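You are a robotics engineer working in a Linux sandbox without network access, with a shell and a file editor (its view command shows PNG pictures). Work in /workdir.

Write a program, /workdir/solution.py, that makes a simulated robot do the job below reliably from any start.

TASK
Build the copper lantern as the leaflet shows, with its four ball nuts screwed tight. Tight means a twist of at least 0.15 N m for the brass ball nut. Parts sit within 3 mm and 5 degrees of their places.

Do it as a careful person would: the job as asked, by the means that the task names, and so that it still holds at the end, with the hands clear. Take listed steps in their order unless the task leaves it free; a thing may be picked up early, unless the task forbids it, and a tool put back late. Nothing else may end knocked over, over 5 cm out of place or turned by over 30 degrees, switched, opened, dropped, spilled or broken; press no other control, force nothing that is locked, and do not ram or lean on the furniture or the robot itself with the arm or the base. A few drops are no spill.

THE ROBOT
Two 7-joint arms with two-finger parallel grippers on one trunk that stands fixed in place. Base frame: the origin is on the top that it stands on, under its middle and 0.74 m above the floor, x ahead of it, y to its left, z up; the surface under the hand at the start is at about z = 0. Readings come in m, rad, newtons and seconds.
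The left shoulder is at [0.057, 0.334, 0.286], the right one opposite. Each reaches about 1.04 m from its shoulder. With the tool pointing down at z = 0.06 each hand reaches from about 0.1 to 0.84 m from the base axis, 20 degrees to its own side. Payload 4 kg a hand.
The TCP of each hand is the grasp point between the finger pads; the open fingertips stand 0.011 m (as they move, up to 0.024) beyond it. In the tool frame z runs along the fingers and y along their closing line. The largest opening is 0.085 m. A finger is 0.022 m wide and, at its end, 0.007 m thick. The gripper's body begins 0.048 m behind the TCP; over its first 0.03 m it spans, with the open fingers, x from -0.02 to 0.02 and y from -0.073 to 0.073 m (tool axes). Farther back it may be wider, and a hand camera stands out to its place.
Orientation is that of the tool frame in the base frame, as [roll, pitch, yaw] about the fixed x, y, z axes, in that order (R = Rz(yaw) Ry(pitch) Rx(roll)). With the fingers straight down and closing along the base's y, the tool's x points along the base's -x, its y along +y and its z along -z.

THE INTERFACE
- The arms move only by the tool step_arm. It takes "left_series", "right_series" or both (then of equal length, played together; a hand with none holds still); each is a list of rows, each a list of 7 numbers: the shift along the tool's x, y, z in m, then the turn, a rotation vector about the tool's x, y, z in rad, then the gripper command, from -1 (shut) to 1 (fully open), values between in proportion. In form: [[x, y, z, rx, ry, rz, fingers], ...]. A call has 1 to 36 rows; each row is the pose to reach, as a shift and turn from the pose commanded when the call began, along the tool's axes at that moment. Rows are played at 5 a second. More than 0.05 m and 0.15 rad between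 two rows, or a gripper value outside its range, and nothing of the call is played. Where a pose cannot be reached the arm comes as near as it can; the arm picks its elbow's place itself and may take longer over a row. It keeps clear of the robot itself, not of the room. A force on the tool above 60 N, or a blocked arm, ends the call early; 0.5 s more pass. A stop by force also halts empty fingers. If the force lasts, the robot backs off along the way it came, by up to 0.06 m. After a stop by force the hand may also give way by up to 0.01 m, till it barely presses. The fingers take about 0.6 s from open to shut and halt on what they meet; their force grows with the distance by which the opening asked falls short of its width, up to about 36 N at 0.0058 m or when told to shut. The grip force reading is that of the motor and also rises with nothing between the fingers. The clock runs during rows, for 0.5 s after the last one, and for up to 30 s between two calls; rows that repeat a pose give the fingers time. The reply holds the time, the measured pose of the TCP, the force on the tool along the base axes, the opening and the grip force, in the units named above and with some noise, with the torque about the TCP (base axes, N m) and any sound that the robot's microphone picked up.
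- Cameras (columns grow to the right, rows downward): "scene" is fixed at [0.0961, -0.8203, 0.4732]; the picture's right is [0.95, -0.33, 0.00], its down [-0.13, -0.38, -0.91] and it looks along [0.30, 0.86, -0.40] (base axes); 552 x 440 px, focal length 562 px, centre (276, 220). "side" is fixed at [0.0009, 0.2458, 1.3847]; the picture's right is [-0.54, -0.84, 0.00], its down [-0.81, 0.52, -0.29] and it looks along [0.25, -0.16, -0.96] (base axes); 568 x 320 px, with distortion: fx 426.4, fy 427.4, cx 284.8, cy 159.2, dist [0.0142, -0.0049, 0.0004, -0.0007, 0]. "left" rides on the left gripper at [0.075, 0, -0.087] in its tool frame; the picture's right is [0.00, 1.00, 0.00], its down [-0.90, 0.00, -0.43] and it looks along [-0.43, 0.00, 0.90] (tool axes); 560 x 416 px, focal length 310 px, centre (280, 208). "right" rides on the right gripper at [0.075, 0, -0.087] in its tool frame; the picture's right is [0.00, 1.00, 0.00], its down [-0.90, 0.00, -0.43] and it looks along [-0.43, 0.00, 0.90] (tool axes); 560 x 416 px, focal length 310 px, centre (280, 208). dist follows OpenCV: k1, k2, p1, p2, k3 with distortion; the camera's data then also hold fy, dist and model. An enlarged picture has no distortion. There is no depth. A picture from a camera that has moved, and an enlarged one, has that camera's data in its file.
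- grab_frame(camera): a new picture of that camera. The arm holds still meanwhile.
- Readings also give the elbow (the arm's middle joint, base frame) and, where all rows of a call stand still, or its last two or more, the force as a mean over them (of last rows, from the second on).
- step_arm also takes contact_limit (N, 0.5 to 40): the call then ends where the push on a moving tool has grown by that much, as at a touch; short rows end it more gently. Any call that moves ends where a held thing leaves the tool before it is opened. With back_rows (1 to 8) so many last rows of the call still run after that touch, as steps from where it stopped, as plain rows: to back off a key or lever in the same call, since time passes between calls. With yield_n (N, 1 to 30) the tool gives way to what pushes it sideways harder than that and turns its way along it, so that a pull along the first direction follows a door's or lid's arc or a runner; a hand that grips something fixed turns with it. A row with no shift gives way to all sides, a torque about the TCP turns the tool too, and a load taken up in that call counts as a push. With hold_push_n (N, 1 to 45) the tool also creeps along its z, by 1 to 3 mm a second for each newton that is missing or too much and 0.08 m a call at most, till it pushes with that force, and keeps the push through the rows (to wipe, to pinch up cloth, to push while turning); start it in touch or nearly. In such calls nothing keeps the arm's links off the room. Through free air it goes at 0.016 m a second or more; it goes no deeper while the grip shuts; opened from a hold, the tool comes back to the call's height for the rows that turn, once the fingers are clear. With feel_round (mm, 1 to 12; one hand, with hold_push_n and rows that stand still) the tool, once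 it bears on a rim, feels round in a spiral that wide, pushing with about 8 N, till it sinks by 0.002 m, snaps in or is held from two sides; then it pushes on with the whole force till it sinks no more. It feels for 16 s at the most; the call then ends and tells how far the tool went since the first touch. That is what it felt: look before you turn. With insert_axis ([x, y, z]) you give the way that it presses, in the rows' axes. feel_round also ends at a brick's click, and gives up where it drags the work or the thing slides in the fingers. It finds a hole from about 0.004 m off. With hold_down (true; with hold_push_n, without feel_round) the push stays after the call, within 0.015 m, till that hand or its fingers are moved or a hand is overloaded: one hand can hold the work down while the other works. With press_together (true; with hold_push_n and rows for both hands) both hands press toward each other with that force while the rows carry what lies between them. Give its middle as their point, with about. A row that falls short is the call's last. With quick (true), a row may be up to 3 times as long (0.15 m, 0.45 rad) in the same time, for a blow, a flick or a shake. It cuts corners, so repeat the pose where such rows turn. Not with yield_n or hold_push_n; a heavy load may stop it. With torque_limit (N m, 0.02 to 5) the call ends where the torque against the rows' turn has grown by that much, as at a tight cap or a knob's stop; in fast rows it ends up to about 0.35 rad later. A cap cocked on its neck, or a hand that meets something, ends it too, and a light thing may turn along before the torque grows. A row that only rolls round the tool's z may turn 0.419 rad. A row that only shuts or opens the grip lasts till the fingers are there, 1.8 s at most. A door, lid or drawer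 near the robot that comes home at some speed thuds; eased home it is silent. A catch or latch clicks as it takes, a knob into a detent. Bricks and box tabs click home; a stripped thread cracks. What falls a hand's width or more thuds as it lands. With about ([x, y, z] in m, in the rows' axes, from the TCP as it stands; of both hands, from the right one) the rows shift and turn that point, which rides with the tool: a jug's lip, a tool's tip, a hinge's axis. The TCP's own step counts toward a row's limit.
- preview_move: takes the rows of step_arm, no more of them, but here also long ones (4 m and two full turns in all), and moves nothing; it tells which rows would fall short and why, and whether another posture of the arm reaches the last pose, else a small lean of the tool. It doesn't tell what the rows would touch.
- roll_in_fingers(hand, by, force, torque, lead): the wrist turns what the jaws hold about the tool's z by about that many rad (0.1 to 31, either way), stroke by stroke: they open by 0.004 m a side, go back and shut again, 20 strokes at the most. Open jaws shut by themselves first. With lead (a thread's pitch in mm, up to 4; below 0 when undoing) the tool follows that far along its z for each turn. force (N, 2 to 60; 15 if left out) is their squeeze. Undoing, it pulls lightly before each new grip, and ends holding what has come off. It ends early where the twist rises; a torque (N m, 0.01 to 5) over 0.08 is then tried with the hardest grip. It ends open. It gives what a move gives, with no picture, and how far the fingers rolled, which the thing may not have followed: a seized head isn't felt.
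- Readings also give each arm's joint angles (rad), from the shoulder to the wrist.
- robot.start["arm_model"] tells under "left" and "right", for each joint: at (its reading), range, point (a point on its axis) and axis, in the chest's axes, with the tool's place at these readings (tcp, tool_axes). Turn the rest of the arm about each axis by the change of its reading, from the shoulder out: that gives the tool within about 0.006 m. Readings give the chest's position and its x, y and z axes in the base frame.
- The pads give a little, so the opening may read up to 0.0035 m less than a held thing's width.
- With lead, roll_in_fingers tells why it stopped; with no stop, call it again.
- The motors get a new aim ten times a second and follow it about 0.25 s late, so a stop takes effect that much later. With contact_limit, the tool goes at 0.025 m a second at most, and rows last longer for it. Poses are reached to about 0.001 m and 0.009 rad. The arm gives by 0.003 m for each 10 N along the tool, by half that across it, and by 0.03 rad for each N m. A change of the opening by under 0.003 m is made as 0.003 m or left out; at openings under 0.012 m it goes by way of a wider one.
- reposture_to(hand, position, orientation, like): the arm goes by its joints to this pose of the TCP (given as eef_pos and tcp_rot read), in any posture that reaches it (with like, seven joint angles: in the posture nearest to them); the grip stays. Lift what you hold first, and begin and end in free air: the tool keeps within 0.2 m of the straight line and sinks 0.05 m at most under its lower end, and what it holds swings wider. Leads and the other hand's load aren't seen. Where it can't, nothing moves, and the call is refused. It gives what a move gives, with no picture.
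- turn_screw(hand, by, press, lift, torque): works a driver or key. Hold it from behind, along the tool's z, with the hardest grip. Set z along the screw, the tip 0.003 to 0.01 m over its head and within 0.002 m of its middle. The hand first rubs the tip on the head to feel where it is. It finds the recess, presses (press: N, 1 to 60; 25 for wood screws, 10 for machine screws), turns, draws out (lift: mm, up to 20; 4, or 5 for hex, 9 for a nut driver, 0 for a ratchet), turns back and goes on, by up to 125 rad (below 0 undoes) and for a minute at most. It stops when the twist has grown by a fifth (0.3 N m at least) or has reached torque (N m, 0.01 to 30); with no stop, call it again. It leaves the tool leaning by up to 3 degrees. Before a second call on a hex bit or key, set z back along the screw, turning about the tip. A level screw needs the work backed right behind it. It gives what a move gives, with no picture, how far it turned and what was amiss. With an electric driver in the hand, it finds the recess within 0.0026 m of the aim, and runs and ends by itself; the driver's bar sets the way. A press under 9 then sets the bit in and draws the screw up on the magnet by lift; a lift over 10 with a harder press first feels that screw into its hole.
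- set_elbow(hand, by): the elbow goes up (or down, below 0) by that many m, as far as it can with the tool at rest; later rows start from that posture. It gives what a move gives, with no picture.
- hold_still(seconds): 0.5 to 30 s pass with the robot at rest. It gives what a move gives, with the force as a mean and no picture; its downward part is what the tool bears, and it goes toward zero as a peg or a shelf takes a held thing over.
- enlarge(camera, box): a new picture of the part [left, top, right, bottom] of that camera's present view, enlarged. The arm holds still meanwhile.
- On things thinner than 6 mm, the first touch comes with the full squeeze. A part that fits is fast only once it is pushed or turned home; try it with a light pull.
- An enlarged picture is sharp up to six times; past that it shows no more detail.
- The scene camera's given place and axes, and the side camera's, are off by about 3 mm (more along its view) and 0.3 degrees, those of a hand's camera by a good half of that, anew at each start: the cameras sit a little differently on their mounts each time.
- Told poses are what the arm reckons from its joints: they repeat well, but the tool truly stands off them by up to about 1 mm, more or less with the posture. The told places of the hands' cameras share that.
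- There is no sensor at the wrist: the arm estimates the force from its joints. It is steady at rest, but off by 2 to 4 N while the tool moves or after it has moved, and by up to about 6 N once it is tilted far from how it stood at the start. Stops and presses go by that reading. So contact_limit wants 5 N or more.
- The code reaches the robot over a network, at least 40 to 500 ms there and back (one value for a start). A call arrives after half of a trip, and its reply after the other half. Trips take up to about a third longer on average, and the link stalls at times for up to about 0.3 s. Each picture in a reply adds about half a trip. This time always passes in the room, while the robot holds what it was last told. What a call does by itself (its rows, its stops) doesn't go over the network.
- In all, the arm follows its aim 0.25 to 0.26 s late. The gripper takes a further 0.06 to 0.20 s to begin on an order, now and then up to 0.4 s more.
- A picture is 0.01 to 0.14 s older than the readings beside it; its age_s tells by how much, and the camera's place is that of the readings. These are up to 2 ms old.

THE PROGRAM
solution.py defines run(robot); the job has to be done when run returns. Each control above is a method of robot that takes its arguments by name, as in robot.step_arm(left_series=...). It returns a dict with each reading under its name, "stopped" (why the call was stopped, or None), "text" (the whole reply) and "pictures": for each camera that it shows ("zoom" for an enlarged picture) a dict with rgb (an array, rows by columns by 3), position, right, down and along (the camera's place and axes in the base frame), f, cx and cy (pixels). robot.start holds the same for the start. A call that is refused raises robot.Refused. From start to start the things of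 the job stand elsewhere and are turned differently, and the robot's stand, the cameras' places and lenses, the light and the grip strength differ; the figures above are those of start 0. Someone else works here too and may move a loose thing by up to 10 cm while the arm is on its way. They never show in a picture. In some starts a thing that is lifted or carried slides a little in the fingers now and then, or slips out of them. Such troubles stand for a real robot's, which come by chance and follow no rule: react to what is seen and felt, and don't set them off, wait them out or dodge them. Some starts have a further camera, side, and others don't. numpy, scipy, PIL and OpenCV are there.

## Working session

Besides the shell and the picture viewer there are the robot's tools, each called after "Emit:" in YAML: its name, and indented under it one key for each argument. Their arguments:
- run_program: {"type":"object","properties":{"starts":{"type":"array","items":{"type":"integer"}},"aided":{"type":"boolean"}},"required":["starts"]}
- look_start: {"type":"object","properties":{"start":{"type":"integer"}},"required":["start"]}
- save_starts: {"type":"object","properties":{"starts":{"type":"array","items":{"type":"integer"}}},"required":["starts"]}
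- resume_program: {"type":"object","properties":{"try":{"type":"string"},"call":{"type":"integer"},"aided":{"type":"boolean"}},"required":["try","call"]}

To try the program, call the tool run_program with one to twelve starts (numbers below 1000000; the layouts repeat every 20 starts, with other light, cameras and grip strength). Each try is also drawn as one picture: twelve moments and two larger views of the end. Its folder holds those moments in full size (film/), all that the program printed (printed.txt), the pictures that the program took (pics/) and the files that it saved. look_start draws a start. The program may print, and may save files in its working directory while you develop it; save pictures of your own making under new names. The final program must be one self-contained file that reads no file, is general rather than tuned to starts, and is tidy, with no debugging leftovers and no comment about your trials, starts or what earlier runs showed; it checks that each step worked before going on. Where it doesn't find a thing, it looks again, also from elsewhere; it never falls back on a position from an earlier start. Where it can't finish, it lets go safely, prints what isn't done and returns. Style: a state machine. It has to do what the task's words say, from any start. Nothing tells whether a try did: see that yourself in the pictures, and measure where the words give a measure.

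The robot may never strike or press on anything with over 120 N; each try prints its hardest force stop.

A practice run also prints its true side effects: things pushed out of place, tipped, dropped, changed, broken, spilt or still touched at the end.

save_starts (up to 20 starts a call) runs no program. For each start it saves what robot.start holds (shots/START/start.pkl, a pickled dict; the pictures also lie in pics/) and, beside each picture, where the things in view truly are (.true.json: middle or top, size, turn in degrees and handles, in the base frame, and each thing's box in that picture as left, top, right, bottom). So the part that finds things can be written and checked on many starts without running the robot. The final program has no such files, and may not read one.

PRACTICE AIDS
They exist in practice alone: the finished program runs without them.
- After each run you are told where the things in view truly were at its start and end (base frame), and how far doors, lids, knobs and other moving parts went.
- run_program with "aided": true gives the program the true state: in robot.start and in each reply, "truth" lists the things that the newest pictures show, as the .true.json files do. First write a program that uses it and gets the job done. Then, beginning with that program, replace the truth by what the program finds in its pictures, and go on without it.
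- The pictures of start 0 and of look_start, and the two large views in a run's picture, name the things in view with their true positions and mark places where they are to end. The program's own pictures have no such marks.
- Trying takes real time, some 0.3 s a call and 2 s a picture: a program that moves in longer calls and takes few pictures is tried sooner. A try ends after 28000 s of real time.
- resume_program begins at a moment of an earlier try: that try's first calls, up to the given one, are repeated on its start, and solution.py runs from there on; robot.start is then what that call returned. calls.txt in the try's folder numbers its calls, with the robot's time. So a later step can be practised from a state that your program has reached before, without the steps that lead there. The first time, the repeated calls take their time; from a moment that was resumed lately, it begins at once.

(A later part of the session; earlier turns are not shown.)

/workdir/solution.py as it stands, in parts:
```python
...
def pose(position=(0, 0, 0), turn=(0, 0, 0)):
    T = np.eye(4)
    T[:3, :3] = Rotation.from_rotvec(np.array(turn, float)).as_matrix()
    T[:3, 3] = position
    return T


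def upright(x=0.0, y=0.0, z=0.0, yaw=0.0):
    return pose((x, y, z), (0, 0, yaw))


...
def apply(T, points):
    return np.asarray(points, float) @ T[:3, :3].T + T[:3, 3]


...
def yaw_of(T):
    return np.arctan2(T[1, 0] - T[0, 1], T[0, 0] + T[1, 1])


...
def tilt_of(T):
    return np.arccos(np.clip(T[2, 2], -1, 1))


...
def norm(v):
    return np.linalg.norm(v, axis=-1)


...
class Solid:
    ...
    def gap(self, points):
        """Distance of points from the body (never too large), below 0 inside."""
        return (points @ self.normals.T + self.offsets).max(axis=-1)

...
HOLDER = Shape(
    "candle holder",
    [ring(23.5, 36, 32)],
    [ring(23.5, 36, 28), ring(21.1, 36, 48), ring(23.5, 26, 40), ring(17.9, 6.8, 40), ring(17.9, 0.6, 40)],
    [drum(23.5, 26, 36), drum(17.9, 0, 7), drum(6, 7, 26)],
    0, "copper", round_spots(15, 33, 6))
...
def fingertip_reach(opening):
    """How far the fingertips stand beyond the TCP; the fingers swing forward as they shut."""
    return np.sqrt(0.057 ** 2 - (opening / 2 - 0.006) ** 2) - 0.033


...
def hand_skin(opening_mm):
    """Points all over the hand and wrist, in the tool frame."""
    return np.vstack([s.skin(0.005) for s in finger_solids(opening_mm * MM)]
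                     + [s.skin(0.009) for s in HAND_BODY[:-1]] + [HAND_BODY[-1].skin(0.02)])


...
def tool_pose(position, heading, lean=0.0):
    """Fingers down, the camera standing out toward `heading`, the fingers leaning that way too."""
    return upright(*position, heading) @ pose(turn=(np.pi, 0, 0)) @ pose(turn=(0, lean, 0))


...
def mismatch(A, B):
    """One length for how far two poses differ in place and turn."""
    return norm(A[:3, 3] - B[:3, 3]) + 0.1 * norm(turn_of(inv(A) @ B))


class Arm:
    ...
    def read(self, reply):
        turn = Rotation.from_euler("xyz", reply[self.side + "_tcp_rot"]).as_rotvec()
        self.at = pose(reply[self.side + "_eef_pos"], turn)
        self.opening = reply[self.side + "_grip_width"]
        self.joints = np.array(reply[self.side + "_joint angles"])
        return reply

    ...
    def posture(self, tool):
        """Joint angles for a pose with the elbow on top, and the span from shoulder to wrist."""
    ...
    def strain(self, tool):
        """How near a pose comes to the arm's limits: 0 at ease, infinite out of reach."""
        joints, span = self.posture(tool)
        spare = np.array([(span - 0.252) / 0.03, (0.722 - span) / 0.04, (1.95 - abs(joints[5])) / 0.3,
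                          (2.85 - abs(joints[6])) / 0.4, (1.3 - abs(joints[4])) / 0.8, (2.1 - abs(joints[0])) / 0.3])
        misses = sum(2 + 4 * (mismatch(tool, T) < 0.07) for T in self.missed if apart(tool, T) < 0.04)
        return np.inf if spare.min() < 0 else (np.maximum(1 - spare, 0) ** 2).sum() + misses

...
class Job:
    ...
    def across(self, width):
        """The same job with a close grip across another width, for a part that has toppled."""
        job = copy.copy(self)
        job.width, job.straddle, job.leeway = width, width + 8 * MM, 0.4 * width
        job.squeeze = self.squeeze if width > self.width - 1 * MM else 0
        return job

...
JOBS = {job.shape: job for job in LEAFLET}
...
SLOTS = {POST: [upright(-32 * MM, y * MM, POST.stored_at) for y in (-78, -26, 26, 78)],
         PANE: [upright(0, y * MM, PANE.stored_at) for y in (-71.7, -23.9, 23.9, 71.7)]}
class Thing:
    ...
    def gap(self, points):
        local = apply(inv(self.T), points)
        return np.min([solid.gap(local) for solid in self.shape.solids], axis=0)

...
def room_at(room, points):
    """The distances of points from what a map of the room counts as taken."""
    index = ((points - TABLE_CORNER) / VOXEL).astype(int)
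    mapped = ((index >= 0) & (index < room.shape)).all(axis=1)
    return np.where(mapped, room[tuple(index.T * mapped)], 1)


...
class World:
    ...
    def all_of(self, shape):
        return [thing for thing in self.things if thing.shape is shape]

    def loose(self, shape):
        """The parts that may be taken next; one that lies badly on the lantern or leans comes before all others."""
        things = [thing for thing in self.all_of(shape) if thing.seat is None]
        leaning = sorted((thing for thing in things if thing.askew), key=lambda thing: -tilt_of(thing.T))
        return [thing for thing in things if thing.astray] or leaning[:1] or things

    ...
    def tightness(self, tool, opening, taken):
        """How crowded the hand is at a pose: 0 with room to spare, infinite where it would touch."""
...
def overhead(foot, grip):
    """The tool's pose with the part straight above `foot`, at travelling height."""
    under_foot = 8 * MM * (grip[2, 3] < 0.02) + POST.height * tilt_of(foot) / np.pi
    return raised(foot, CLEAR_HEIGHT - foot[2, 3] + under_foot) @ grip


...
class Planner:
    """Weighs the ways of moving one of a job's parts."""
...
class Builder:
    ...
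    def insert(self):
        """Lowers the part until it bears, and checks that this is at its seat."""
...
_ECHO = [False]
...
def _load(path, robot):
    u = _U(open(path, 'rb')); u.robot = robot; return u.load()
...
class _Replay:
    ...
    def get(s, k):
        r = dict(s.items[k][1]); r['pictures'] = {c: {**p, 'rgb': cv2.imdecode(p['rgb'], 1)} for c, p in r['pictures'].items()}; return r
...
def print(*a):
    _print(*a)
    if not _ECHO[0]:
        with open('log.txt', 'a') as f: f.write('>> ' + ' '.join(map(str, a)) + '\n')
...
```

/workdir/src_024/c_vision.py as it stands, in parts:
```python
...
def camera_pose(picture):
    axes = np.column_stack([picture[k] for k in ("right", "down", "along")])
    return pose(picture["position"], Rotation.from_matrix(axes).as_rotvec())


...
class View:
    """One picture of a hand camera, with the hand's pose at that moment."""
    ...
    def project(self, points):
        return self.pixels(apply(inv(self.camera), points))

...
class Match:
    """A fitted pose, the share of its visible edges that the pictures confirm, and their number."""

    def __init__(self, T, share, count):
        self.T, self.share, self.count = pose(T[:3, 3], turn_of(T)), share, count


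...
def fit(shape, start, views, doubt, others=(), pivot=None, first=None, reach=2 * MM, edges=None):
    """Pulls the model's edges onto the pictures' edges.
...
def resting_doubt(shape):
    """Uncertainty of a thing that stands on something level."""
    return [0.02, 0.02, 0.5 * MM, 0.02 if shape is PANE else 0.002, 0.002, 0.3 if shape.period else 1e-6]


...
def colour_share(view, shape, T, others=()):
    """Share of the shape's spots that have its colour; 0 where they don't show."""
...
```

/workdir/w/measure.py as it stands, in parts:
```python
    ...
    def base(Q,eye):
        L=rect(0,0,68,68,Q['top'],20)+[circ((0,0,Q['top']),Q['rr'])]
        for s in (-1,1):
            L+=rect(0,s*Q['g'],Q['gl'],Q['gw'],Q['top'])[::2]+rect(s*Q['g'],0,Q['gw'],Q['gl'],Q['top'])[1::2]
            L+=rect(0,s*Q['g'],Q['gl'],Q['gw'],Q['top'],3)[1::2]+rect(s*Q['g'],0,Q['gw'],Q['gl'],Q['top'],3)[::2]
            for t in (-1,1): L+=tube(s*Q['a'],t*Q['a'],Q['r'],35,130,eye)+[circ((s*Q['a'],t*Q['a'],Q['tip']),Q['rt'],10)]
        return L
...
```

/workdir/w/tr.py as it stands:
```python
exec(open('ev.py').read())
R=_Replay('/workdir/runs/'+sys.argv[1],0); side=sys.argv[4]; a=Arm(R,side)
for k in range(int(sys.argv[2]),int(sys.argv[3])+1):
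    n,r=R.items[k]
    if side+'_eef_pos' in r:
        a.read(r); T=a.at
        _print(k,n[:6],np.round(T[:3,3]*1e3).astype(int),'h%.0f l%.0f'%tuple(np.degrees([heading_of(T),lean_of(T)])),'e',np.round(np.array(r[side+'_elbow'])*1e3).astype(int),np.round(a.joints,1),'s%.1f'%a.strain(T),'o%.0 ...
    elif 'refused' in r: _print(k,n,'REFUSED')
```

```bash
cd /workdir/w; python3 tr.py 028_start145 44 76 left 2>&1 | head -40; python3 tr.py 028_start134 44 50 left; cd ..; cat > /tmp/pp2.py <<'E'
import sys, glob
sys.path.insert(0,'/workdir')
import solution as S, numpy as np
S._ECHO[0]=True
for run,call in (('028_start144',92),('028_start151',92),('028_start147',93)):
    folder='/workdir/runs/'+run
    rob=S._Replay(folder,call); S._ROBOT[0]=rob
    b,st=S._load(glob.glob(folder+'/ck/%04d_CHOOSE.pkl'%call)[0],rob)
    w=b.world; job=S.JOBS[S.PANE]; P=S.Planner(w,b.arms,job); pane=w.loose(S.PANE)[0]
    print(run,'pane',pane.T[:3,3]*1e3,'yaw',np.degrees(S.yaw_of(pane.T)),'tilt',S.tilt_of(pane.T), 'base', w.base.T[:3,3]*1e3)
    jb=job.across(job.width)
    slots = [rack.T @ slot @ S.upright(yaw=turn) for rack in w.all_of(S.PANE_RACK) for slot in S.SLOTS[S.PANE] for turn in job.turns]
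    goal = min(slots, key=lambda slot: S.mismatch(slot, pane.T))
    for side in (1,-1):
      for lean in (40,30,22):
       for z in (20,30):
        for heading in (0,np.pi):
            tip=S.tool_pose((side*39.5e-3,0,z*1e-3),heading,-side*np.cos(heading)*np.radians(lean))
            grip=tip@S.pose(-S.UP*S.fingertip_reach(jb.width)); tool=pane.T@grip
            pts=S.apply(tool,S.hand_skin(round(jb.straddle*1e3)))
            gaps=sorted((t.gap(pts).min()*1e3,t.shape.name+('*' if t is pane else '')) for t in w.things)[:3]
            print(side,lean,z,round(heading,1),'strain',[[round(a.strain(T),1) for T in [tool,S.overhead(pane.T,grip),goal@grip]] for a in b.arms],'tight %.1f'%w.tightness(tool,jb.straddle,pane),[(round(g,1),n) for g,n in gaps], 'room %.0f'%(S.room_at(w.room,pts).min()*1e3), 'span', [round(a.posture(tool)[1],2) for a in b.arms])
E
python3 /tmp/pp2.py 2>&1 | sed 's/np.float64//g; s/[()]//g'
```

```text
46 step_a [ 299 -179  253] h-112 l0 e [241 127 607] [ 0.9  0.7 -0.6  1.1  0.4  1.4  0.6] s0.0 o20 
47 step_a [ 349 -221  269] h175 l-0 e [280  86 548] [ 0.9  0.9 -0.8  0.7  0.6  1.7  1.9] s0.0 o20 
49 step_a [ 350 -220  270] h175 l-0 e [280  83 546] [ 0.9  0.9 -0.8  0.7  0.6  1.7  1.9] s0.1 o20 
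50 step_a [ 351 -219  102] h175 l-0 e [318  78 503] [ 0.8  1.  -0.7  1.   0.7  1.3  1.8] s0.0 o20 
51 step_a [ 351 -220  102] h175 l-0 e [318  78 503] [ 0.8  1.  -0.7  1.   0.7  1.3  1.8] s0.0 o20 
53 step_a [ 351 -220  100] h175 l-0 e [319  78 502] [ 0.8  1.  -0.7  1.   0.7  1.3  1.8] s0.0 o20 
54 step_a [ 351 -220  100] h175 l-0 e [319  78 502] [ 0.8  1.  -0.7  1.1  0.7  1.3  1.8] s0.0 o5 
55 step_a [ 350 -220  270] h175 l-0 e [279  83 547] [ 0.9  0.9 -0.8  0.7  0.6  1.7  1.9] s0.1 o5 
57 step_a [ 349 -237  234] h175 l-0 e [263  27 495] [ 1.   1.1 -0.7  0.5  0.6  1.8  2. ] s1.1 o5 
58 step_a [ 349 -237  115] h175 l-0 e [294  33 470] [ 0.9  1.1 -0.7  0.8  0.7  1.5  1.8] s0.0 o5 
59 step_a [ 349 -237  115] h175 l-0 e [294  33 470] [ 0.9  1.1 -0.7  0.8  0.7  1.5  1.8] s0.0 o12 
60 step_a [ 349 -244  174] h175 l-0 e [277  27 481] [ 1.   1.1 -0.7  0.6  0.7  1.7  1.9] s0.4 o12 
61 step_a [ 348 -245  240] h175 l-0 e [255  14 483] [ 1.   1.1 -0.7  0.4  0.7  1.9  2. ] sinf o12 
62 step_a [ 348 -245  240] h175 l-0 e [255  14 483] [ 1.   1.1 -0.7  0.4  0.7  1.9  2. ] sinf o0 
64 step_a [ 348 -245  240] h175 l-0 e [255  14 483] [ 1.   1.1 -0.7  0.4  0.7  1.9  2. ] sinf o10 
65 step_a [ 348 -245  240] h175 l-0 e [255  14 483] [ 1.   1.1 -0.7  0.4  0.7  1.9  2. ] sinf o21 
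66 step_a [ 349 -246  278] h175 l-1 e [230 -12 462] [ 1.1  1.1 -0.6  0.   0.7  2.   2.1] sinf o21 
67 step_a [ 350 -245  287] h175 l-1 e [228 -10 468] [ 1.1  1.1 -0.6  0.   0.7  2.1  2.1] sinf o21 
68 step_a [ 350 -245  297] h175 l-2 e [226  -9 471] [ 1.1  1.1 -0.6  0.   0.7  2.1  2.1] sinf o21 
69 step_a [ 349 -245  307] h175 l-2 e [224  -7 477] [ 1.1  1.1 -0.6  0.   0.7  2.1  2.1] sinf o21 
70 step_a [ 350 -244  317] h175 l-3 e [227   2 489] [ 1.1  1.1 -0.6  0.1  0.7  2.   2.1] sinf o21 
71 step_a [ 349 -244  318] h175 l-3 e [226   1 488] [ 1.1  1.1 -0.6  0.1  0.7  2.   2.1] sinf o21 
72 step_a [422 506 360] h-90 l1 e [132 391 696] [-0.6  0.2 -0.2  1.4  0.   1.5  2. ] s0.0 o85 
73 step_a [420 505 380] h-90 l0 e [128 387 697] [-0.6  0.2 -0.2  1.4  0.   1.5  2. ] s0.0 o85 
75 step_a [249 336 379] h-90 l-0 e [-59 270 685] [-0.5 -0.3 -0.3  1.9 -0.1  1.6  1.8] s0.0 o85 
44 step_a [ 195 -168  215] h51 l-0 e [ 96 107 641] [ 1.4  0.6  0.2  1.4 -0.1  1.2 -2.1] s0.0 o85 
46 step_a [ 198 -248  215] h-116 l-0 e [193  60 580] [ 1.1  0.8 -0.5  1.   0.3  1.4  0.5] s0.0 o85 
47 step_a [ 198 -258  215] h-137 l-0 e [200  52 570] [ 1.1  0.8 -0.5  1.   0.4  1.4  0.8] s0.0 o85 
48 step_a [423 505 378] h-90 l0 e [138 373 697] [-0.4  0.2  0.   1.4 -0.   1.5  2. ] s0.0 o85 
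49 step_a [420 506 380] h-90 l0 e [136 372 698] [-0.4  0.2  0.   1.4 -0.   1.5  2. ] s0.0 o85 
028_start144 pane [ 379.85 -218.91   20.49] yaw 0.22868921608755594 tilt 0.45694051830411514 base [345.39  63.32   0.03]
1 40 20 0 strain [[0.9, inf, inf], [0.0, inf, 0.0]] tight 44.6 [4.1, 'pane*', 4.7, 'pane', 6.1, 'pane rack'] room -20 span [0.72, 0.62]
1 40 20 3.1 strain [[1.4, inf, inf], [0.1, inf, inf]] tight 44.6 [4.1, 'pane*', 4.7, 'pane', 6.1, 'pane rack'] room -20 span [0.72, 0.62]
1 40 30 0 strain [[0.8, inf, inf], [0.0, inf, 0.0]] tight 44.0 [3.1, 'pane', 4.1, 'pane*', 15.1, 'pane rack'] room -20 span [0.72, 0.62]
1 40 30 3.1 strain [[1.3, inf, inf], [0.1, inf, inf]] tight 35.8 [3.2, 'pane', 4.1, 'pane*', 15.1, 'pane rack'] room -15 span [0.72, 0.62]
1 30 20 0 strain [[0.0, 0.2, inf], [0.0, 0.4, 0.0]] tight inf [-1.9, 'pane', 4.0, 'pane*', 7.5, 'pane rack'] room 7 span [0.67, 0.59]
1 30 20 3.1 strain [[1.0, 0.3, inf], [0.0, 0.5, inf]] tight inf [-2.0, 'pane', 4.0, 'pane*', 7.5, 'pane rack'] room 43 span [0.67, 0.59]
1 30 30 0 strain [[0.0, 0.2, inf], [0.0, 0.6, 0.0]] tight inf [-0.8, 'pane', 4.0, 'pane*', 9.2, 'pane'] room 7 span [0.67, 0.59]
1 30 30 3.1 strain [[1.0, 0.3, inf], [0.0, 0.6, inf]] tight inf [0.1, 'pane', 4.0, 'pane*', 9.3, 'pane'] room 50 span [0.67, 0.59]
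1 22 20 0 strain [[0.0, 0.0, inf], [0.0, 0.0, 0.0]] tight inf [-2.2, 'pane', 3.4, 'pane*', 4.1, 'pane'] room 16 span [0.63, 0.55]
1 22 20 3.1 strain [[inf, 0.2, inf], [0.0, 0.1, inf]] tight inf [-2.3, 'pane', 3.4, 'pane*', 5.5, 'pane'] room 66 span [0.63, 0.55]
1 22 30 0 strain [[0.0, 0.0, inf], [0.0, 0.1, 0.0]] tight inf [-2.0, 'pane', 2.6, 'pane', 3.4, 'pane*'] room 19 span [0.63, 0.56]
1 22 30 3.1 strain [[inf, 0.2, inf], [0.0, 0.1, inf]] tight inf [-2.0, 'pane', 2.6, 'pane', 3.4, 'pane*'] room 69 span [0.63, 0.56]
-1 40 20 0 strain [[inf, 0.9, 0.3], [inf, 0.3, inf]] tight 2.3 [4.1, 'pane*', 4.9, 'pane', 5.9, 'pane rack'] room 184 span [0.44, 0.25]
-1 40 20 3.1 strain [[inf, 0.8, 0.3], [inf, 0.3, inf]] tight 2.3 [4.1, 'pane*', 4.9, 'pane', 5.9, 'pane rack'] room 186 span [0.44, 0.25]
-1 40 30 0 strain [[inf, 0.8, 0.3], [inf, 0.3, inf]] tight 1.6 [3.3, 'pane', 4.1, 'pane*', 14.9, 'pane rack'] room 192 span [0.43, 0.25]
-1 40 30 3.1 strain [[inf, 0.8, 0.3], [inf, 0.3, inf]] tight 1.7 [3.1, 'pane', 4.1, 'pane*', 14.9, 'pane rack'] room 191 span [0.43, 0.25]
-1 30 20 0 strain [[0.9, 0.3, 0.1], [inf, 0.1, inf]] tight inf [-1.9, 'pane', 4.0, 'pane*', 7.3, 'pane rack'] room 191 span [0.43, 0.28]
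-1 30 20 3.1 strain [[inf, 0.3, 0.1], [inf, 0.1, inf]] tight inf [-1.5, 'pane', 4.0, 'pane*', 7.3, 'pane rack'] room 191 span [0.43, 0.28]
-1 30 30 0 strain [[1.0, 0.2, 0.1], [0.9, 0.1, inf]] tight inf [-0.1, 'pane', 4.0, 'pane*', 9.5, 'pane'] room 198 span [0.43, 0.28]
-1 30 30 3.1 strain [[inf, 0.2, 0.1], [0.9, 0.1, inf]] tight inf [-0.4, 'pane', 4.0, 'pane*', 9.5, 'pane'] room 198 span [0.43, 0.28]
-1 22 20 0 strain [[1.0, 0.0, 0.0], [0.5, 0.0, inf]] tight inf [-2.1, 'pane', 3.4, 'pane*', 5.2, 'pane'] room 179 span [0.44, 0.3]
-1 22 20 3.1 strain [[inf, 0.0, 0.0], [0.5, 0.0, inf]] tight inf [-2.0, 'pane', 3.4, 'pane*', 4.3, 'pane'] room 193 span [0.44, 0.3]
-1 22 30 0 strain [[inf, 0.0, 0.0], [0.4, 0.0, inf]] tight inf [-2.3, 'pane', 2.8, 'pane', 3.4, 'pane*'] room 179 span [0.43, 0.31]
-1 22 30 3.1 strain [[inf, 0.0, 0.0], [0.4, 0.0, inf]] tight inf [-1.6, 'pane', 2.8, 'pane', 3.4, 'pane*'] room 200 span [0.43, 0.31]
028_start151 pane [466.5  -18.72  20.84] yaw -2.7132560071979865 tilt 0.44017573592787057 base [196.38  46.29  -0.35]
1 40 20 0 strain [[inf, inf, inf], [0.1, inf, inf]] tight 65.2 [2.9, 'pane', 4.1, 'pane*', 7.3, 'pane rack'] room -65 span [0.82, 0.68]
1 40 20 3.1 strain [[inf, inf, inf], [inf, inf, inf]] tight 65.2 [2.9, 'pane', 4.1, 'pane*', 7.3, 'pane rack'] room -37 span [0.82, 0.68]
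1 40 30 0 strain [[inf, inf, inf], [0.1, inf, inf]] tight 64.8 [1.7, 'pane', 4.1, 'pane*', 14.5, 'pane'] room -62 span [0.82, 0.68]
1 40 30 3.1 strain [[inf, inf, inf], [inf, inf, inf]] tight 64.6 [2.3, 'pane', 4.1, 'pane*', 15.0, 'pane'] room -34 span [0.82, 0.68]
1 30 20 0 strain [[inf, inf, 0.8], [0.0, 0.1, 0.1]] tight inf [-2.3, 'pane', 4.0, 'pane*', 8.6, 'pane'] room -45 span [0.79, 0.63]
1 30 20 3.1 strain [[inf, inf, 1.1], [inf, inf, 0.4]] tight inf [-1.8, 'pane', 4.0, 'pane*', 8.6, 'pane'] room -15 span [0.79, 0.63]
1 30 30 0 strain [[inf, inf, 0.9], [0.0, 0.1, 0.1]] tight inf [-1.3, 'pane', 4.0, 'pane*', 8.0, 'pane'] room -41 span [0.79, 0.63]
1 30 30 3.1 strain [[inf, inf, 1.2], [inf, inf, 0.4]] tight inf [-1.5, 'pane', 4.0, 'pane*', 8.2, 'pane'] room -15 span [0.79, 0.63]
1 22 20 0 strain [[inf, inf, 0.0], [0.0, 0.0, 0.0]] tight inf [-2.4, 'pane', 2.8, 'pane', 3.4, 'pane*'] room -33 span [0.76, 0.59]
1 22 20 3.1 strain [[inf, inf, 0.3], [inf, inf, 0.3]] tight inf [-2.3, 'pane', 3.4, 'pane*', 3.6, 'pane'] room -12 span [0.76, 0.59]
1 22 30 0 strain [[inf, inf, 0.0], [0.0, 0.0, 0.0]] tight inf [-2.3, 'pane', 1.6, 'pane', 3.4, 'pane*'] room -31 span [0.76, 0.59]
1 22 30 3.1 strain [[inf, inf, 0.3], [inf, inf, 0.2]] tight inf [-1.5, 'pane', 1.2, 'pane', 3.4, 'pane*'] room -12 span [0.76, 0.59]
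-1 40 20 0 strain [[0.5, 0.2, inf], [0.6, 0.8, inf]] tight 1.9 [4.1, 'pane*', 5.2, 'pane', 7.4, 'pane rack'] room 124 span [0.48, 0.26]
-1 40 20 3.1 strain [[0.5, 0.2, inf], [0.6, inf, inf]] tight 1.9 [4.1, 'pane*', 5.1, 'pane', 7.4, 'pane rack'] room 124 span [0.48, 0.26]
-1 40 30 0 strain [[0.5, 0.2, inf], [0.8, inf, inf]] tight 1.8 [2.7, 'pane', 4.1, 'pane*', 16.5, 'pane rack'] room 125 span [0.49, 0.25]
-1 40 30 3.1 strain [[0.5, 0.2, inf], [0.8, inf, inf]] tight 1.8 [2.6, 'pane', 4.1, 'pane*', 16.3, 'pane'] room 125 span [0.49, 0.25]
-1 30 20 0 strain [[0.2, 0.1, inf], [0.0, 0.4, inf]] tight inf [-0.0, 'pane', 4.0, 'pane*', 8.9, 'pane rack'] room 109 span [0.51, 0.28]
-1 30 20 3.1 strain [[0.2, 0.1, inf], [0.0, 0.4, inf]] tight inf [-0.0, 'pane', 4.0, 'pane*', 8.9, 'pane rack'] room 124 span [0.51, 0.28]
-1 30 30 0 strain [[0.1, 0.1, inf], [0.1, 0.1, 1.0]] tight inf [0.3, 'pane', 4.0, 'pane*', 9.0, 'pane'] room 112 span [0.52, 0.27]
-1 30 30 3.1 strain [[0.1, 0.1, inf], [0.1, 0.1, 1.0]] tight inf [0.3, 'pane', 4.0, 'pane*', 10.1, 'pane'] room 124 span [0.52, 0.27]
-1 22 20 0 strain [[0.0, 0.0, 0.2], [0.0, 0.0, 0.2]] tight inf [-1.6, 'pane', 3.4, 'pane*', 4.8, 'pane'] room 93 span [0.54, 0.3]
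-1 22 20 3.1 strain [[0.0, 0.0, 0.2], [0.0, 0.1, 0.2]] tight inf [-2.1, 'pane', 3.4, 'pane*', 5.3, 'pane'] room 124 span [0.54, 0.3]
-1 22 30 0 strain [[0.0, 0.0, 0.2], [0.0, 0.0, 0.2]] tight inf [-1.1, 'pane', 3.4, 'pane*', 3.4, 'pane'] room 95 span [0.55, 0.3]
-1 22 30 3.1 strain [[0.0, 0.0, 0.2], [0.0, 0.1, 0.2]] tight inf [-2.1, 'pane', 3.4, 'pane*', 3.4, 'pane'] room 124 span [0.55, 0.3]
028_start147 pane [ 348.56 -137.43   20.22] yaw 169.22262234496023 tilt 0.4375997313860541 base [233.65  24.67   0.09]
1 40 20 0 strain [[0.3, 0.1, inf], [inf, inf, inf]] tight 4.2 [4.1, 'pane*', 4.2, 'pane', 6.4, 'pane rack'] room 212 span [0.54, 0.13]
1 40 20 3.1 strain [[0.3, 0.1, inf], [inf, inf, inf]] tight 3.5 [4.1, 'pane*', 4.8, 'pane', 6.4, 'pane rack'] room 212 span [0.54, 0.13]
1 40 30 0 strain [[0.2, 0.1, inf], [inf, inf, inf]] tight inf [2.8, 'pane', 4.1, 'pane*', 15.5, 'pane rack'] room 212 span [0.54, 0.13]
1 40 30 3.1 strain [[0.2, 0.1, inf], [inf, inf, inf]] tight inf [2.4, 'pane', 4.1, 'pane*', 15.5, 'pane rack'] room 212 span [0.54, 0.13]
1 30 20 0 strain [[0.1, 0.0, 0.6], [inf, inf, inf]] tight inf [-0.9, 'pane', 4.0, 'pane*', 7.8, 'pane rack'] room 212 span [0.57, 0.13]
1 30 20 3.1 strain [[0.1, 0.0, 0.6], [inf, inf, inf]] tight inf [-0.9, 'pane', 4.0, 'pane*', 7.8, 'pane rack'] room 198 span [0.57, 0.13]
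1 30 30 0 strain [[0.1, 0.0, 0.5], [inf, inf, inf]] tight inf [-0.6, 'pane', 4.0, 'pane*', 9.2, 'pane'] room 212 span [0.57, 0.12]
1 30 30 3.1 strain [[0.1, 0.0, 0.5], [inf, inf, inf]] tight inf [-0.6, 'pane', 4.0, 'pane*', 8.1, 'pane'] room 200 span [0.57, 0.12]
1 22 20 0 strain [[0.0, 0.0, 0.1], [inf, inf, inf]] tight inf [-2.3, 'pane', 3.4, 'pane*', 4.3, 'pane'] room 204 span [0.59, 0.14]
1 22 20 3.1 strain [[0.0, 0.0, 0.1], [inf, inf, inf]] tight inf [-2.2, 'pane', 3.4, 'pane*', 4.2, 'pane'] room 174 span [0.59, 0.14]
1 22 30 0 strain [[0.0, 0.0, 0.1], [inf, inf, inf]] tight inf [-2.3, 'pane', 2.5, 'pane', 3.4, 'pane*'] room 212 span [0.59, 0.14]
1 22 30 3.1 strain [[0.0, 0.0, 0.1], [inf, inf, inf]] tight inf [-0.9, 'pane', 2.5, 'pane', 3.4, 'pane*'] room 175 span [0.59, 0.14]
-1 40 20 0 strain [[inf, inf, inf], [inf, inf, 0.9]] tight 2.8 [3.8, 'pane', 4.1, 'pane*', 6.6, 'pane rack'] room 21 span [0.82, 0.52]
-1 40 20 3.1 strain [[inf, inf, inf], [0.0, 0.0, 0.0]] tight 40.9 [3.8, 'pane', 4.1, 'pane*', 6.6, 'pane rack'] room -18 span [0.82, 0.52]
-1 40 30 0 strain [[inf, inf, inf], [inf, inf, 0.8]] tight 1.8 [2.7, 'pane', 4.1, 'pane*', 15.3, 'pane'] room 25 span [0.82, 0.52]
-1 40 30 3.1 strain [[inf, inf, inf], [0.0, 0.0, 0.0]] tight 36.1 [2.1, 'pane', 4.1, 'pane*', 15.4, 'pane'] room -15 span [0.82, 0.52]
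-1 30 20 0 strain [[inf, inf, 0.6], [inf, inf, 0.7]] tight inf [-2.2, 'pane', 4.0, 'pane*', 8.0, 'pane rack'] room 39 span [0.79, 0.47]
-1 30 20 3.1 strain [[inf, inf, 0.5], [0.0, 0.0, 0.0]] tight inf [-2.1, 'pane', 4.0, 'pane*', 8.0, 'pane rack'] room 4 span [0.79, 0.47]
-1 30 30 0 strain [[inf, inf, 0.6], [inf, inf, 0.7]] tight inf [-1.1, 'pane', 4.0, 'pane*', 8.5, 'pane'] room 39 span [0.8, 0.47]
-1 30 30 3.1 strain [[inf, inf, 0.5], [0.0, 0.0, 0.0]] tight inf [-0.9, 'pane', 4.0, 'pane*', 8.5, 'pane'] room 4 span [0.8, 0.47]
-1 22 20 0 strain [[inf, inf, 0.1], [0.7, inf, 0.6]] tight inf [-2.3, 'pane', 3.4, 'pane*', 4.5, 'pane'] room 53 span [0.77, 0.43]
-1 22 20 3.1 strain [[inf, inf, 0.0], [0.0, 0.0, 0.0]] tight inf [-2.4, 'pane', 3.3, 'pane', 3.4, 'pane*'] room 12 span [0.77, 0.43]
-1 22 30 0 strain [[inf, inf, 0.1], [0.8, inf, 0.5]] tight inf [-1.8, 'pane', 1.8, 'pane', 3.4, 'pane*'] room 59 span [0.77, 0.43]
-1 22 30 3.1 strain [[inf, inf, 0.0], [0.0, 0.0, 0.0]] tight inf [-2.2, 'pane', 1.8, 'pane', 3.4, 'pane*'] room 16 span [0.77, 0.43]
```

```bash
cd /workdir; cat > /tmp/h.py <<'E'
import sys, glob
sys.path.insert(0,'/workdir')
import solution as S, numpy as np, cv2
S._ECHO[0]=True
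folder='/workdir/runs/028_start134'
rob=S._Replay(folder,183); S._ROBOT[0]=rob
b,st=S._load(glob.glob(folder+'/ck/0183_CHOOSE.pkl')[0],rob)
T=b.world.all_of(S.HOLDER)[0].T
tiles=[]
for k in sorted(rob.items):
    n,r=rob.items[k]
    if n!='enlarge' or k>183: continue
    r=rob.get(k); p=r['pictures']['zoom']
    for a in b.arms:
        a.read(r)
    a=min(b.arms,key=lambda a:np.linalg.norm(a.at[:3,3]-np.array(p['position'])))
    if a.at[2,3]<0.35: continue
    v=S.View(p,a.lens,a.at,0.085)
    u=v.project(S.apply(T,S.HOLDER.middle)[None])[0]
    H,W=p['rgb'].shape[:2]
    if 0<u[0]<W and 0<u[1]<H:
        m=S.fit.__closure__[0].cell_contents(S.HOLDER,T,[v],S.resting_doubt(S.HOLDER)) if False else None
        im=cv2.copyMakeBorder(p['rgb'],80,80,80,80,cv2.BORDER_CONSTANT)
        x,y=int(u[0])+80,int(u[1])+80
        t=cv2.resize(im[y-70:y+70,x-70:x+70],(200,200)); cv2.putText(t,'%d %s'%(k,a.side[0]),(2,14),0,.5,(255,255,0),1); tiles.append(t)
while len(tiles)%7: tiles.append(tiles[0]*0)
cv2.imwrite('w/a.png',np.vstack([np.hstack(tiles[i:i+7]) for i in range(0,len(tiles),7)])[...,::-1])
E
python3 /tmp/h.py; cat src/c_vision.py | sed -n 150,374p
```

```text
def own_body(shape, T):
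    return shape.solids, T, -0.4 * MM


def visible_edges(view, shape, edges, T, others):
    return edges[view.unhidden(view.trace(edges, T[None])[2][0], [own_body(shape, T)] + others)]


def edge_scores(view, edges, poses, blur):
    """How well a picture's edges bear out each pose."""
    field = view.edge_field(blur * view.scale(poses[len(poses) // 2, :3, 3]))
    scores = []
    for part in np.array_split(poses, len(poses) * len(edges) // 200000 + 1):
        pixels, normals, _ = view.trace(edges, part)
        shown = view.shows(pixels).mean(axis=1)
        agree = (view.sample(field, pixels) * (normals[..., 0] - 1j * normals[..., 1]) ** 2).real
        scores.append(agree.mean(axis=1) / np.maximum(shown, 0.6))
    return np.concatenate(scores)


def moved_about(pivot, moves, T):
    """T after each move (shift and turn, in the axes of the pivot)."""
    steps = np.tile(np.eye(4), (len(moves), 1, 1))
    steps[:, :3, :3] = Rotation.from_rotvec(moves[:, 3:]).as_matrix()
    steps[:, :3, 3] = moves[:, :3]
    return pivot @ steps @ (inv(pivot) @ T)


def fit(shape, start, views, doubt, others=(), pivot=None, first=None, reach=2 * MM, edges=None):
    """Pulls the model's edges onto the pictures' edges.

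    `start` is the expected pose and `doubt` its uncertainty (three shifts, three turns) about
    `pivot`. The search begins at the move `first` from there and looks `reach` far.
    """
    pivot = start if pivot is None else pivot
    edges = shape.edges if edges is None else edges
    move = np.zeros(6) if first is None else np.array(first, float)
    probes, doubt = np.vstack([np.zeros(6), np.eye(6) * 1e-5]), np.array(doubt, float)
    for turn, width in enumerate((reach, reach * 0.7, reach * 0.4, 0.6 * MM, 0.5 * MM, 0.5 * MM)):
        T = moved_about(pivot, move[None], start)[0]
        if turn in (0, 3):
            shown = [(view, visible_edges(view, shape, edges, T, list(others))) for view in views]
            shown = [(view, rows) for view, rows in shown if len(rows) > 5]
            if not shown:
                return Match(T, 0.0, 0)
        slopes, misses, noise, spread, found = [], [], [], [], []
        for view, rows in shown:
            pixels, normals, points = view.trace(rows, moved_about(pivot, move + probes, start))
            scale = view.f / np.maximum(points[0, :, 2], 0.03)
            miss, hit = view.nearest_edges(pixels[0], normals[0], max(width * np.median(scale), 2.0))
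            slopes.append(((pixels[1:] - pixels[0]) * normals[0]).sum(axis=2).T / 1e-5)
            misses.append(miss)
            found.append(hit)
            noise.append(0.3 + 0.1 * MM * scale)
            spread.append(np.maximum(0.4 * width * scale, noise[-1]))
        slopes, misses, noise, spread, found = map(np.concatenate, (slopes, misses, noise, spread, found))
        step = np.zeros(6)
        for _ in range(4):
            weights = found / (1 + ((misses - slopes @ step) / spread) ** 2) / noise ** 2 * min(1, 40 / len(misses))
            step = np.linalg.solve((slopes.T * weights) @ slopes + np.diag(doubt ** -2.0),
                                   (slopes.T * weights) @ misses - move / doubt ** 2)
        move += step
    confirmed = found * (np.abs(misses - slopes @ step) < 2.2 * noise)
    return Match(moved_about(pivot, move[None], start)[0], confirmed.mean(), len(confirmed))


def peaks(points, scores, spacing, count):
    """Indices of the best scores whose points lie at least `spacing` apart."""
    scores, chosen = scores.copy(), []
    while len(chosen) < count and len(scores) and scores.max() > -np.inf:
        chosen.append(scores.argmax())
        scores[norm(points - points[chosen[-1]]) < spacing] = -np.inf
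    return chosen


def locate(shape, start, views, spans, doubt, others=(), pivot=None, step=1.0 * MM, edges=None):
    """Searches a grid of moves within `spans` of a pose, and fits the most promising ones."""
    pivot = start if pivot is None else pivot
    edges = shape.edges if edges is None else edges
    lever = norm(apply(start, edges[:, :3]) - pivot[:3, 3]).max()
    steps = np.array([step] * 3 + [1.5 * step / lever] * 3)
    counts = np.round(np.array(spans) / steps).astype(int)
    grid = np.stack(np.meshgrid(*(np.arange(-n, n + 1) for n in counts)), axis=-1).reshape(-1, 6)
    poses, scores = moved_about(pivot, grid * steps, start), np.zeros(len(grid))
    for view in views:
        rows = visible_edges(view, shape, edges, start, list(others))
        if len(rows) > 5:
            scores += edge_scores(view, rows[::len(rows) // 120 + 1], poses, 0.6 * step) * len(rows)
    matches = [fit(shape, start, views, doubt, others, pivot, grid[k] * steps, 1.3 * step, edges)
               for k in peaks(grid, scores, 1.9, 4)]
    return max(matches, key=lambda m: m.share * np.sqrt(m.count))


def resting_doubt(shape):
    """Uncertainty of a thing that stands on something level."""
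    return [0.02, 0.02, 0.5 * MM, 0.02 if shape is PANE else 0.002, 0.002, 0.3 if shape.period else 1e-6]


def best_two(values):
    """Mean of the two best values over the views (rows)."""
    return np.sort(values, axis=0)[-2:].mean(axis=0)


def colour_share(view, shape, T, others=()):
    """Share of the shape's spots that have its colour; 0 where they don't show."""
    spots = apply(inv(view.camera) @ T, shape.spots)
    shown = view.unhidden(spots, list(others))
    if shown.mean() < 0.5:
        return 0.0
    return view.sample(view.colour(shape.colour), view.pixels(spots[shown])).mean()


def confirm(shape, poses, views, others=()):
    """Fits the shape at those poses where two views show its colour."""
    matches = []
    for T in poses:
        good = sorted((v for v in views if colour_share(v, shape, T, others) > 0.5), key=lambda v: apart(v.camera, T))
        if len(good) >= 2:
            matches.append(fit(shape, T, good[:3], resting_doubt(shape), others, reach=3 * MM))
    return matches


def distinct(matches, count):
    """The best matches that lie apart from each other, best first."""
    places = np.array([m.T[:3, 3] for m in matches])
    return [matches[k] for k in peaks(places, np.array([m.share for m in matches]), 0.02, count)]


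def detect(shape, views, places, others=(), count=1):
    """Looks for upright things of a shape with their feet at the given places; the best come first."""
    votes = []
    for view in views:
        pixels = view.project(places[:, None] + shape.spots)
        votes.append((view.sample(view.colour(shape.colour), pixels) & view.shows(pixels)).mean(axis=1))
    places = places[best_two(votes) > 0.7]
    yaws = np.arange(0, shape.period, 4.5 * MM / shape.radius) if shape.period else [0]
    in_view = [view.shows(view.project(places + UP * shape.bold[0, 2])) for view in views]

    def scores_at(yaw):
        poses, scores = np.tile(upright(yaw=yaw), (len(places), 1, 1)), np.zeros((len(views), len(places)))
        poses[:, :3, 3] = places
        for view, shown, row in zip(views, in_view, scores):
            if shown.any():
                row[shown] = edge_scores(view, shape.bold, poses[shown], 1.5 * MM)
        return best_two(scores)

    scores = np.array([scores_at(yaw) for yaw in yaws])
    proposals = [upright(*places[k], yaws[scores[:, k].argmax()])
                 for k in peaks(places, scores.max(axis=0), 0.012, 3 * count + 5)]
    return distinct(confirm(shape, proposals, views, others), count + 3)


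def coloured_places(shape, views, places, others):
    """The places at which two views show the shape's colour clear of the others, and hardly any the bare table."""
    bare, coloured = np.zeros((2, len(places)))
    for view in views:
        spots = apply(inv(view.camera), places[:, None] + shape.spots)
        pixels = view.pixels(spots)
        bare += (view.sample(view.colour("table"), pixels) & view.shows(pixels)).mean(axis=1)
        hits = view.sample(view.colour(shape.colour), pixels)
        hits[hits] = view.unhidden(spots[hits], others)
        coloured += hits.mean(axis=1)
    return places[(bare < 1.2) & (coloured > 1.3)]


def wick_votes(views, T):
    """How many views of a tea light's top show the dark spot of a wick there, less those that do not."""
    spots, votes = apply(T, np.mgrid[-4:4:20j, -4:4:20j, 19:19:1j].reshape(3, -1).T * MM), 0
    for view in views:
        if unit(view.camera[:3, 3] - spots[0]) @ T[:3, 2] > 0.2:
            lightness = view.sample(view.smooth[..., 1], view.project(spots))
            votes += 1 if lightness.min() < 0.85 * np.median(lightness) else -1
    return votes


def examine(shape, guess, views, others):
    """Finds from close pictures in which posture a part lies near the guess, and its exact pose."""
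    doubt, matches = [0.02, 0.02, 8 * MM, 0.1, 0.2, 0.3], []
    around = guess[:3, 3] + np.mgrid[-45:46:3, -45:46:3, -16:25:8].reshape(3, -1).T * MM
    for posture in POSTURES[shape]:
        toppled, turn = posture is not shape, bool(posture.period)
        if posture.radius < 0.04:
            starts = [guess @ upright(yaw=yaw) for yaw in np.arange(0, posture.period or 0.1, np.pi / 4)]
            spans, step = (6 * MM, 6 * MM, 4 * MM, 0, 0, 0.4 * turn), 2 * MM
        else:
            starts = [guess @ upright(z=8 * MM, yaw=yaw) for yaw in np.arange(0, posture.period, np.pi)]
            starts += [match.T for match in detect(posture, views, around[around[:, 2] > -4 * MM], others)[:2]]
            spans, step = (9 * MM, 9 * MM, 15 * MM, 0, 0.45 * toppled, 0.15), 3 * MM
        for start in starts:
            match = locate(posture, start, views, spans, doubt, others, step=step)
            matches.append((match.share * (match.count > (300 if toppled else 100)), match, posture))
    share, best, posture = max(matches, key=lambda entry: entry[0])
    for spans in ((0.4 * posture.radius, 2 * MM, 6 * MM, 0, 0.15, 0), (4 * MM, 2 * MM, 4 * MM, 0.15, 0.15, 0)):
        best = max(best, locate(posture, best.T, views, spans, doubt, others, step=2 * MM),
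                   key=lambda match: match.share * np.sqrt(match.count))
    T = best.T @ posture.part
    if shape is TEA_LIGHT:
        T = max(T, T @ pose(2 * shape.middle, (0, np.pi, 0)), key=functools.partial(wick_votes, views))
    sunk = max(-apply(T, shape.corners)[:, 2].min(), 0)
    return Match(raised(T, sunk), best.share * (share > 0 and sunk < 5 * MM), best.count)


def calibrate(lens, views, T):
    """Finds a camera's mounting error from views of the base under several headings."""
    marks = np.array([(x, y, z) for x, y in RODS for z in (25, 145)]) * MM
    for spans, doubt in (((6 * MM, 6 * MM, 0, 0, 0, 0.04), 0.02), ((0,) * 6, 0.01)):
        matches = [locate(BASE, T, [view], spans, [0.01, 0.01, 0.004, doubt, doubt, 0.1], step=1.5 * MM)
                   for view in views]
        seen = [(view, view.project(apply(m.T, marks))) for view, m in zip(views, matches) if m.share > 0.5]
        if len(seen) < 3:
            raise Trouble("the base did not show well enough to check the camera")

        def misses(x):
            lens.error = pose(x[:3], x[3:6])
            points = apply(T @ pose(x[6:9], x[9:]), marks)
            sizes = [(view.project(points) - pixels).ravel() / view.scale(T[:3, 3]) for view, pixels in seen]
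            return np.r_[np.concatenate(sizes) / (0.4 * MM), x[:3] / (2 * MM), x[3:6] / 0.004,
                         (x[8] + T[2, 3]) / (0.2 * MM), x[9:11] / 0.002]

        x = least_squares(misses, np.zeros(12), x_scale=1e-3, loss="soft_l1").x
        if np.median(np.abs(misses(x))) > 1.5:
            lens.error = np.eye(4)
            raise Trouble("the views of the base disagree")
        T = upright(*apply(T, x[6:9])[:2], 0, yaw_of(T) + x[11])
    return TTraceback (most recent call last):
  File "/tmp/h.py", line 15, in <module>
    a.read(r)
    ~~~~~~^^^
  File "/workdir/solution.py", line 785, in read
    turn = Rotation.from_euler("xyz", reply[self.side + "_tcp_rot"]).as_rotvec()
                                      ~~~~~^^^^^^^^^^^^^^^^^^^^^^^^
KeyError: 'left_tcp_rot'
```

View /workdir/w/a.png

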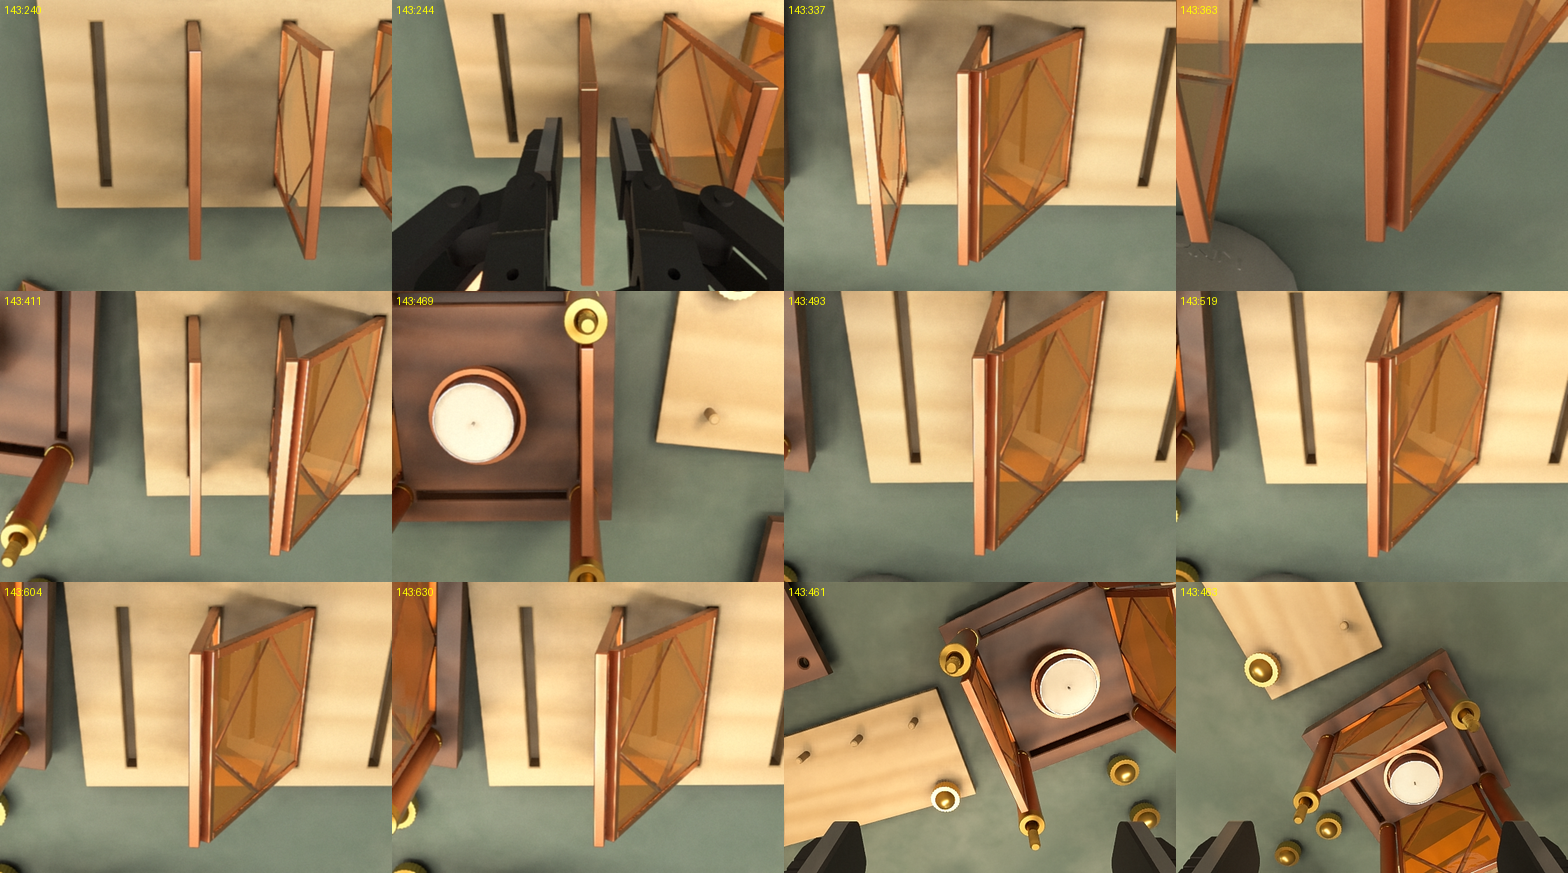

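```bash
cd /workdir; python3 - <<'E'
s=open('/tmp/h.py').read()
s=s.replace("""    if n!='enlarge' or k>183: continue
""","""    if 'left_tcp_rot' in r:
        for a in b.arms: a.read(r)
    if n!='enlarge' or k>183: continue
""").replace("""    for a in b.arms:
        a.read(r)
    a=min""","    a=min").replace("""        m=S.fit.__closure__[0].cell_contents(S.HOLDER,T,[v],S.resting_doubt(S.HOLDER)) if False else None
""","""        cs=S.colour_share(v,S.HOLDER,T); m=S.fit(S.HOLDER,T,[v],S.resting_doubt(S.HOLDER),reach=3e-3); print(k,'colour %.2f'%cs)
""")
open('/tmp/h.py','w').write(s)
E
python3 /tmp/h.py
```

```text
  #183 fit candle holder 0.48/168 d [1.12 1.1  0.11] [-0.01 -0.01  0.  ]
26 colour 1.00
  #183 fit candle holder 0.47/169 d [2.24 2.09 0.05] [-0.17  0.06  0.  ]
28 colour 1.00
  #183 fit candle holder 0.53/163 d [ 0.29  0.72 -0.  ] [-0.07  0.13  0.  ]
63 colour 1.00
  #183 fit candle holder 0.54/157 d [ 0.28 -0.53  0.08] [ 0.24 -0.01 -0.  ]
65 colour 1.00
  #183 fit candle holder 0.00/0 d [0. 0. 0.] [0. 0. 0.]
67 colour 0.00
  #183 fit candle holder 0.49/166 d [0.89 0.63 0.07] [-0.05  0.02 -0.  ]
123 colour 1.00
  #183 fit candle holder 0.48/177 d [1.14 0.05 0.08] [-0.03  0.07 -0.  ]
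125 colour 1.00
  #183 fit candle holder 0.61/163 d [-0.01  0.27 -0.05] [ 0.17  0.02 -0.  ]
179 colour 1.00
  #183 fit candle holder 0.58/126 d [ 0.13 -0.74  0.05] [ 0.09 -0.01 -0.  ]
181 colour 1.00
  #183 fit candle holder 0.00/0 d [0. 0. 0.] [-0.  0. -0.]
183 colour 0.00
```

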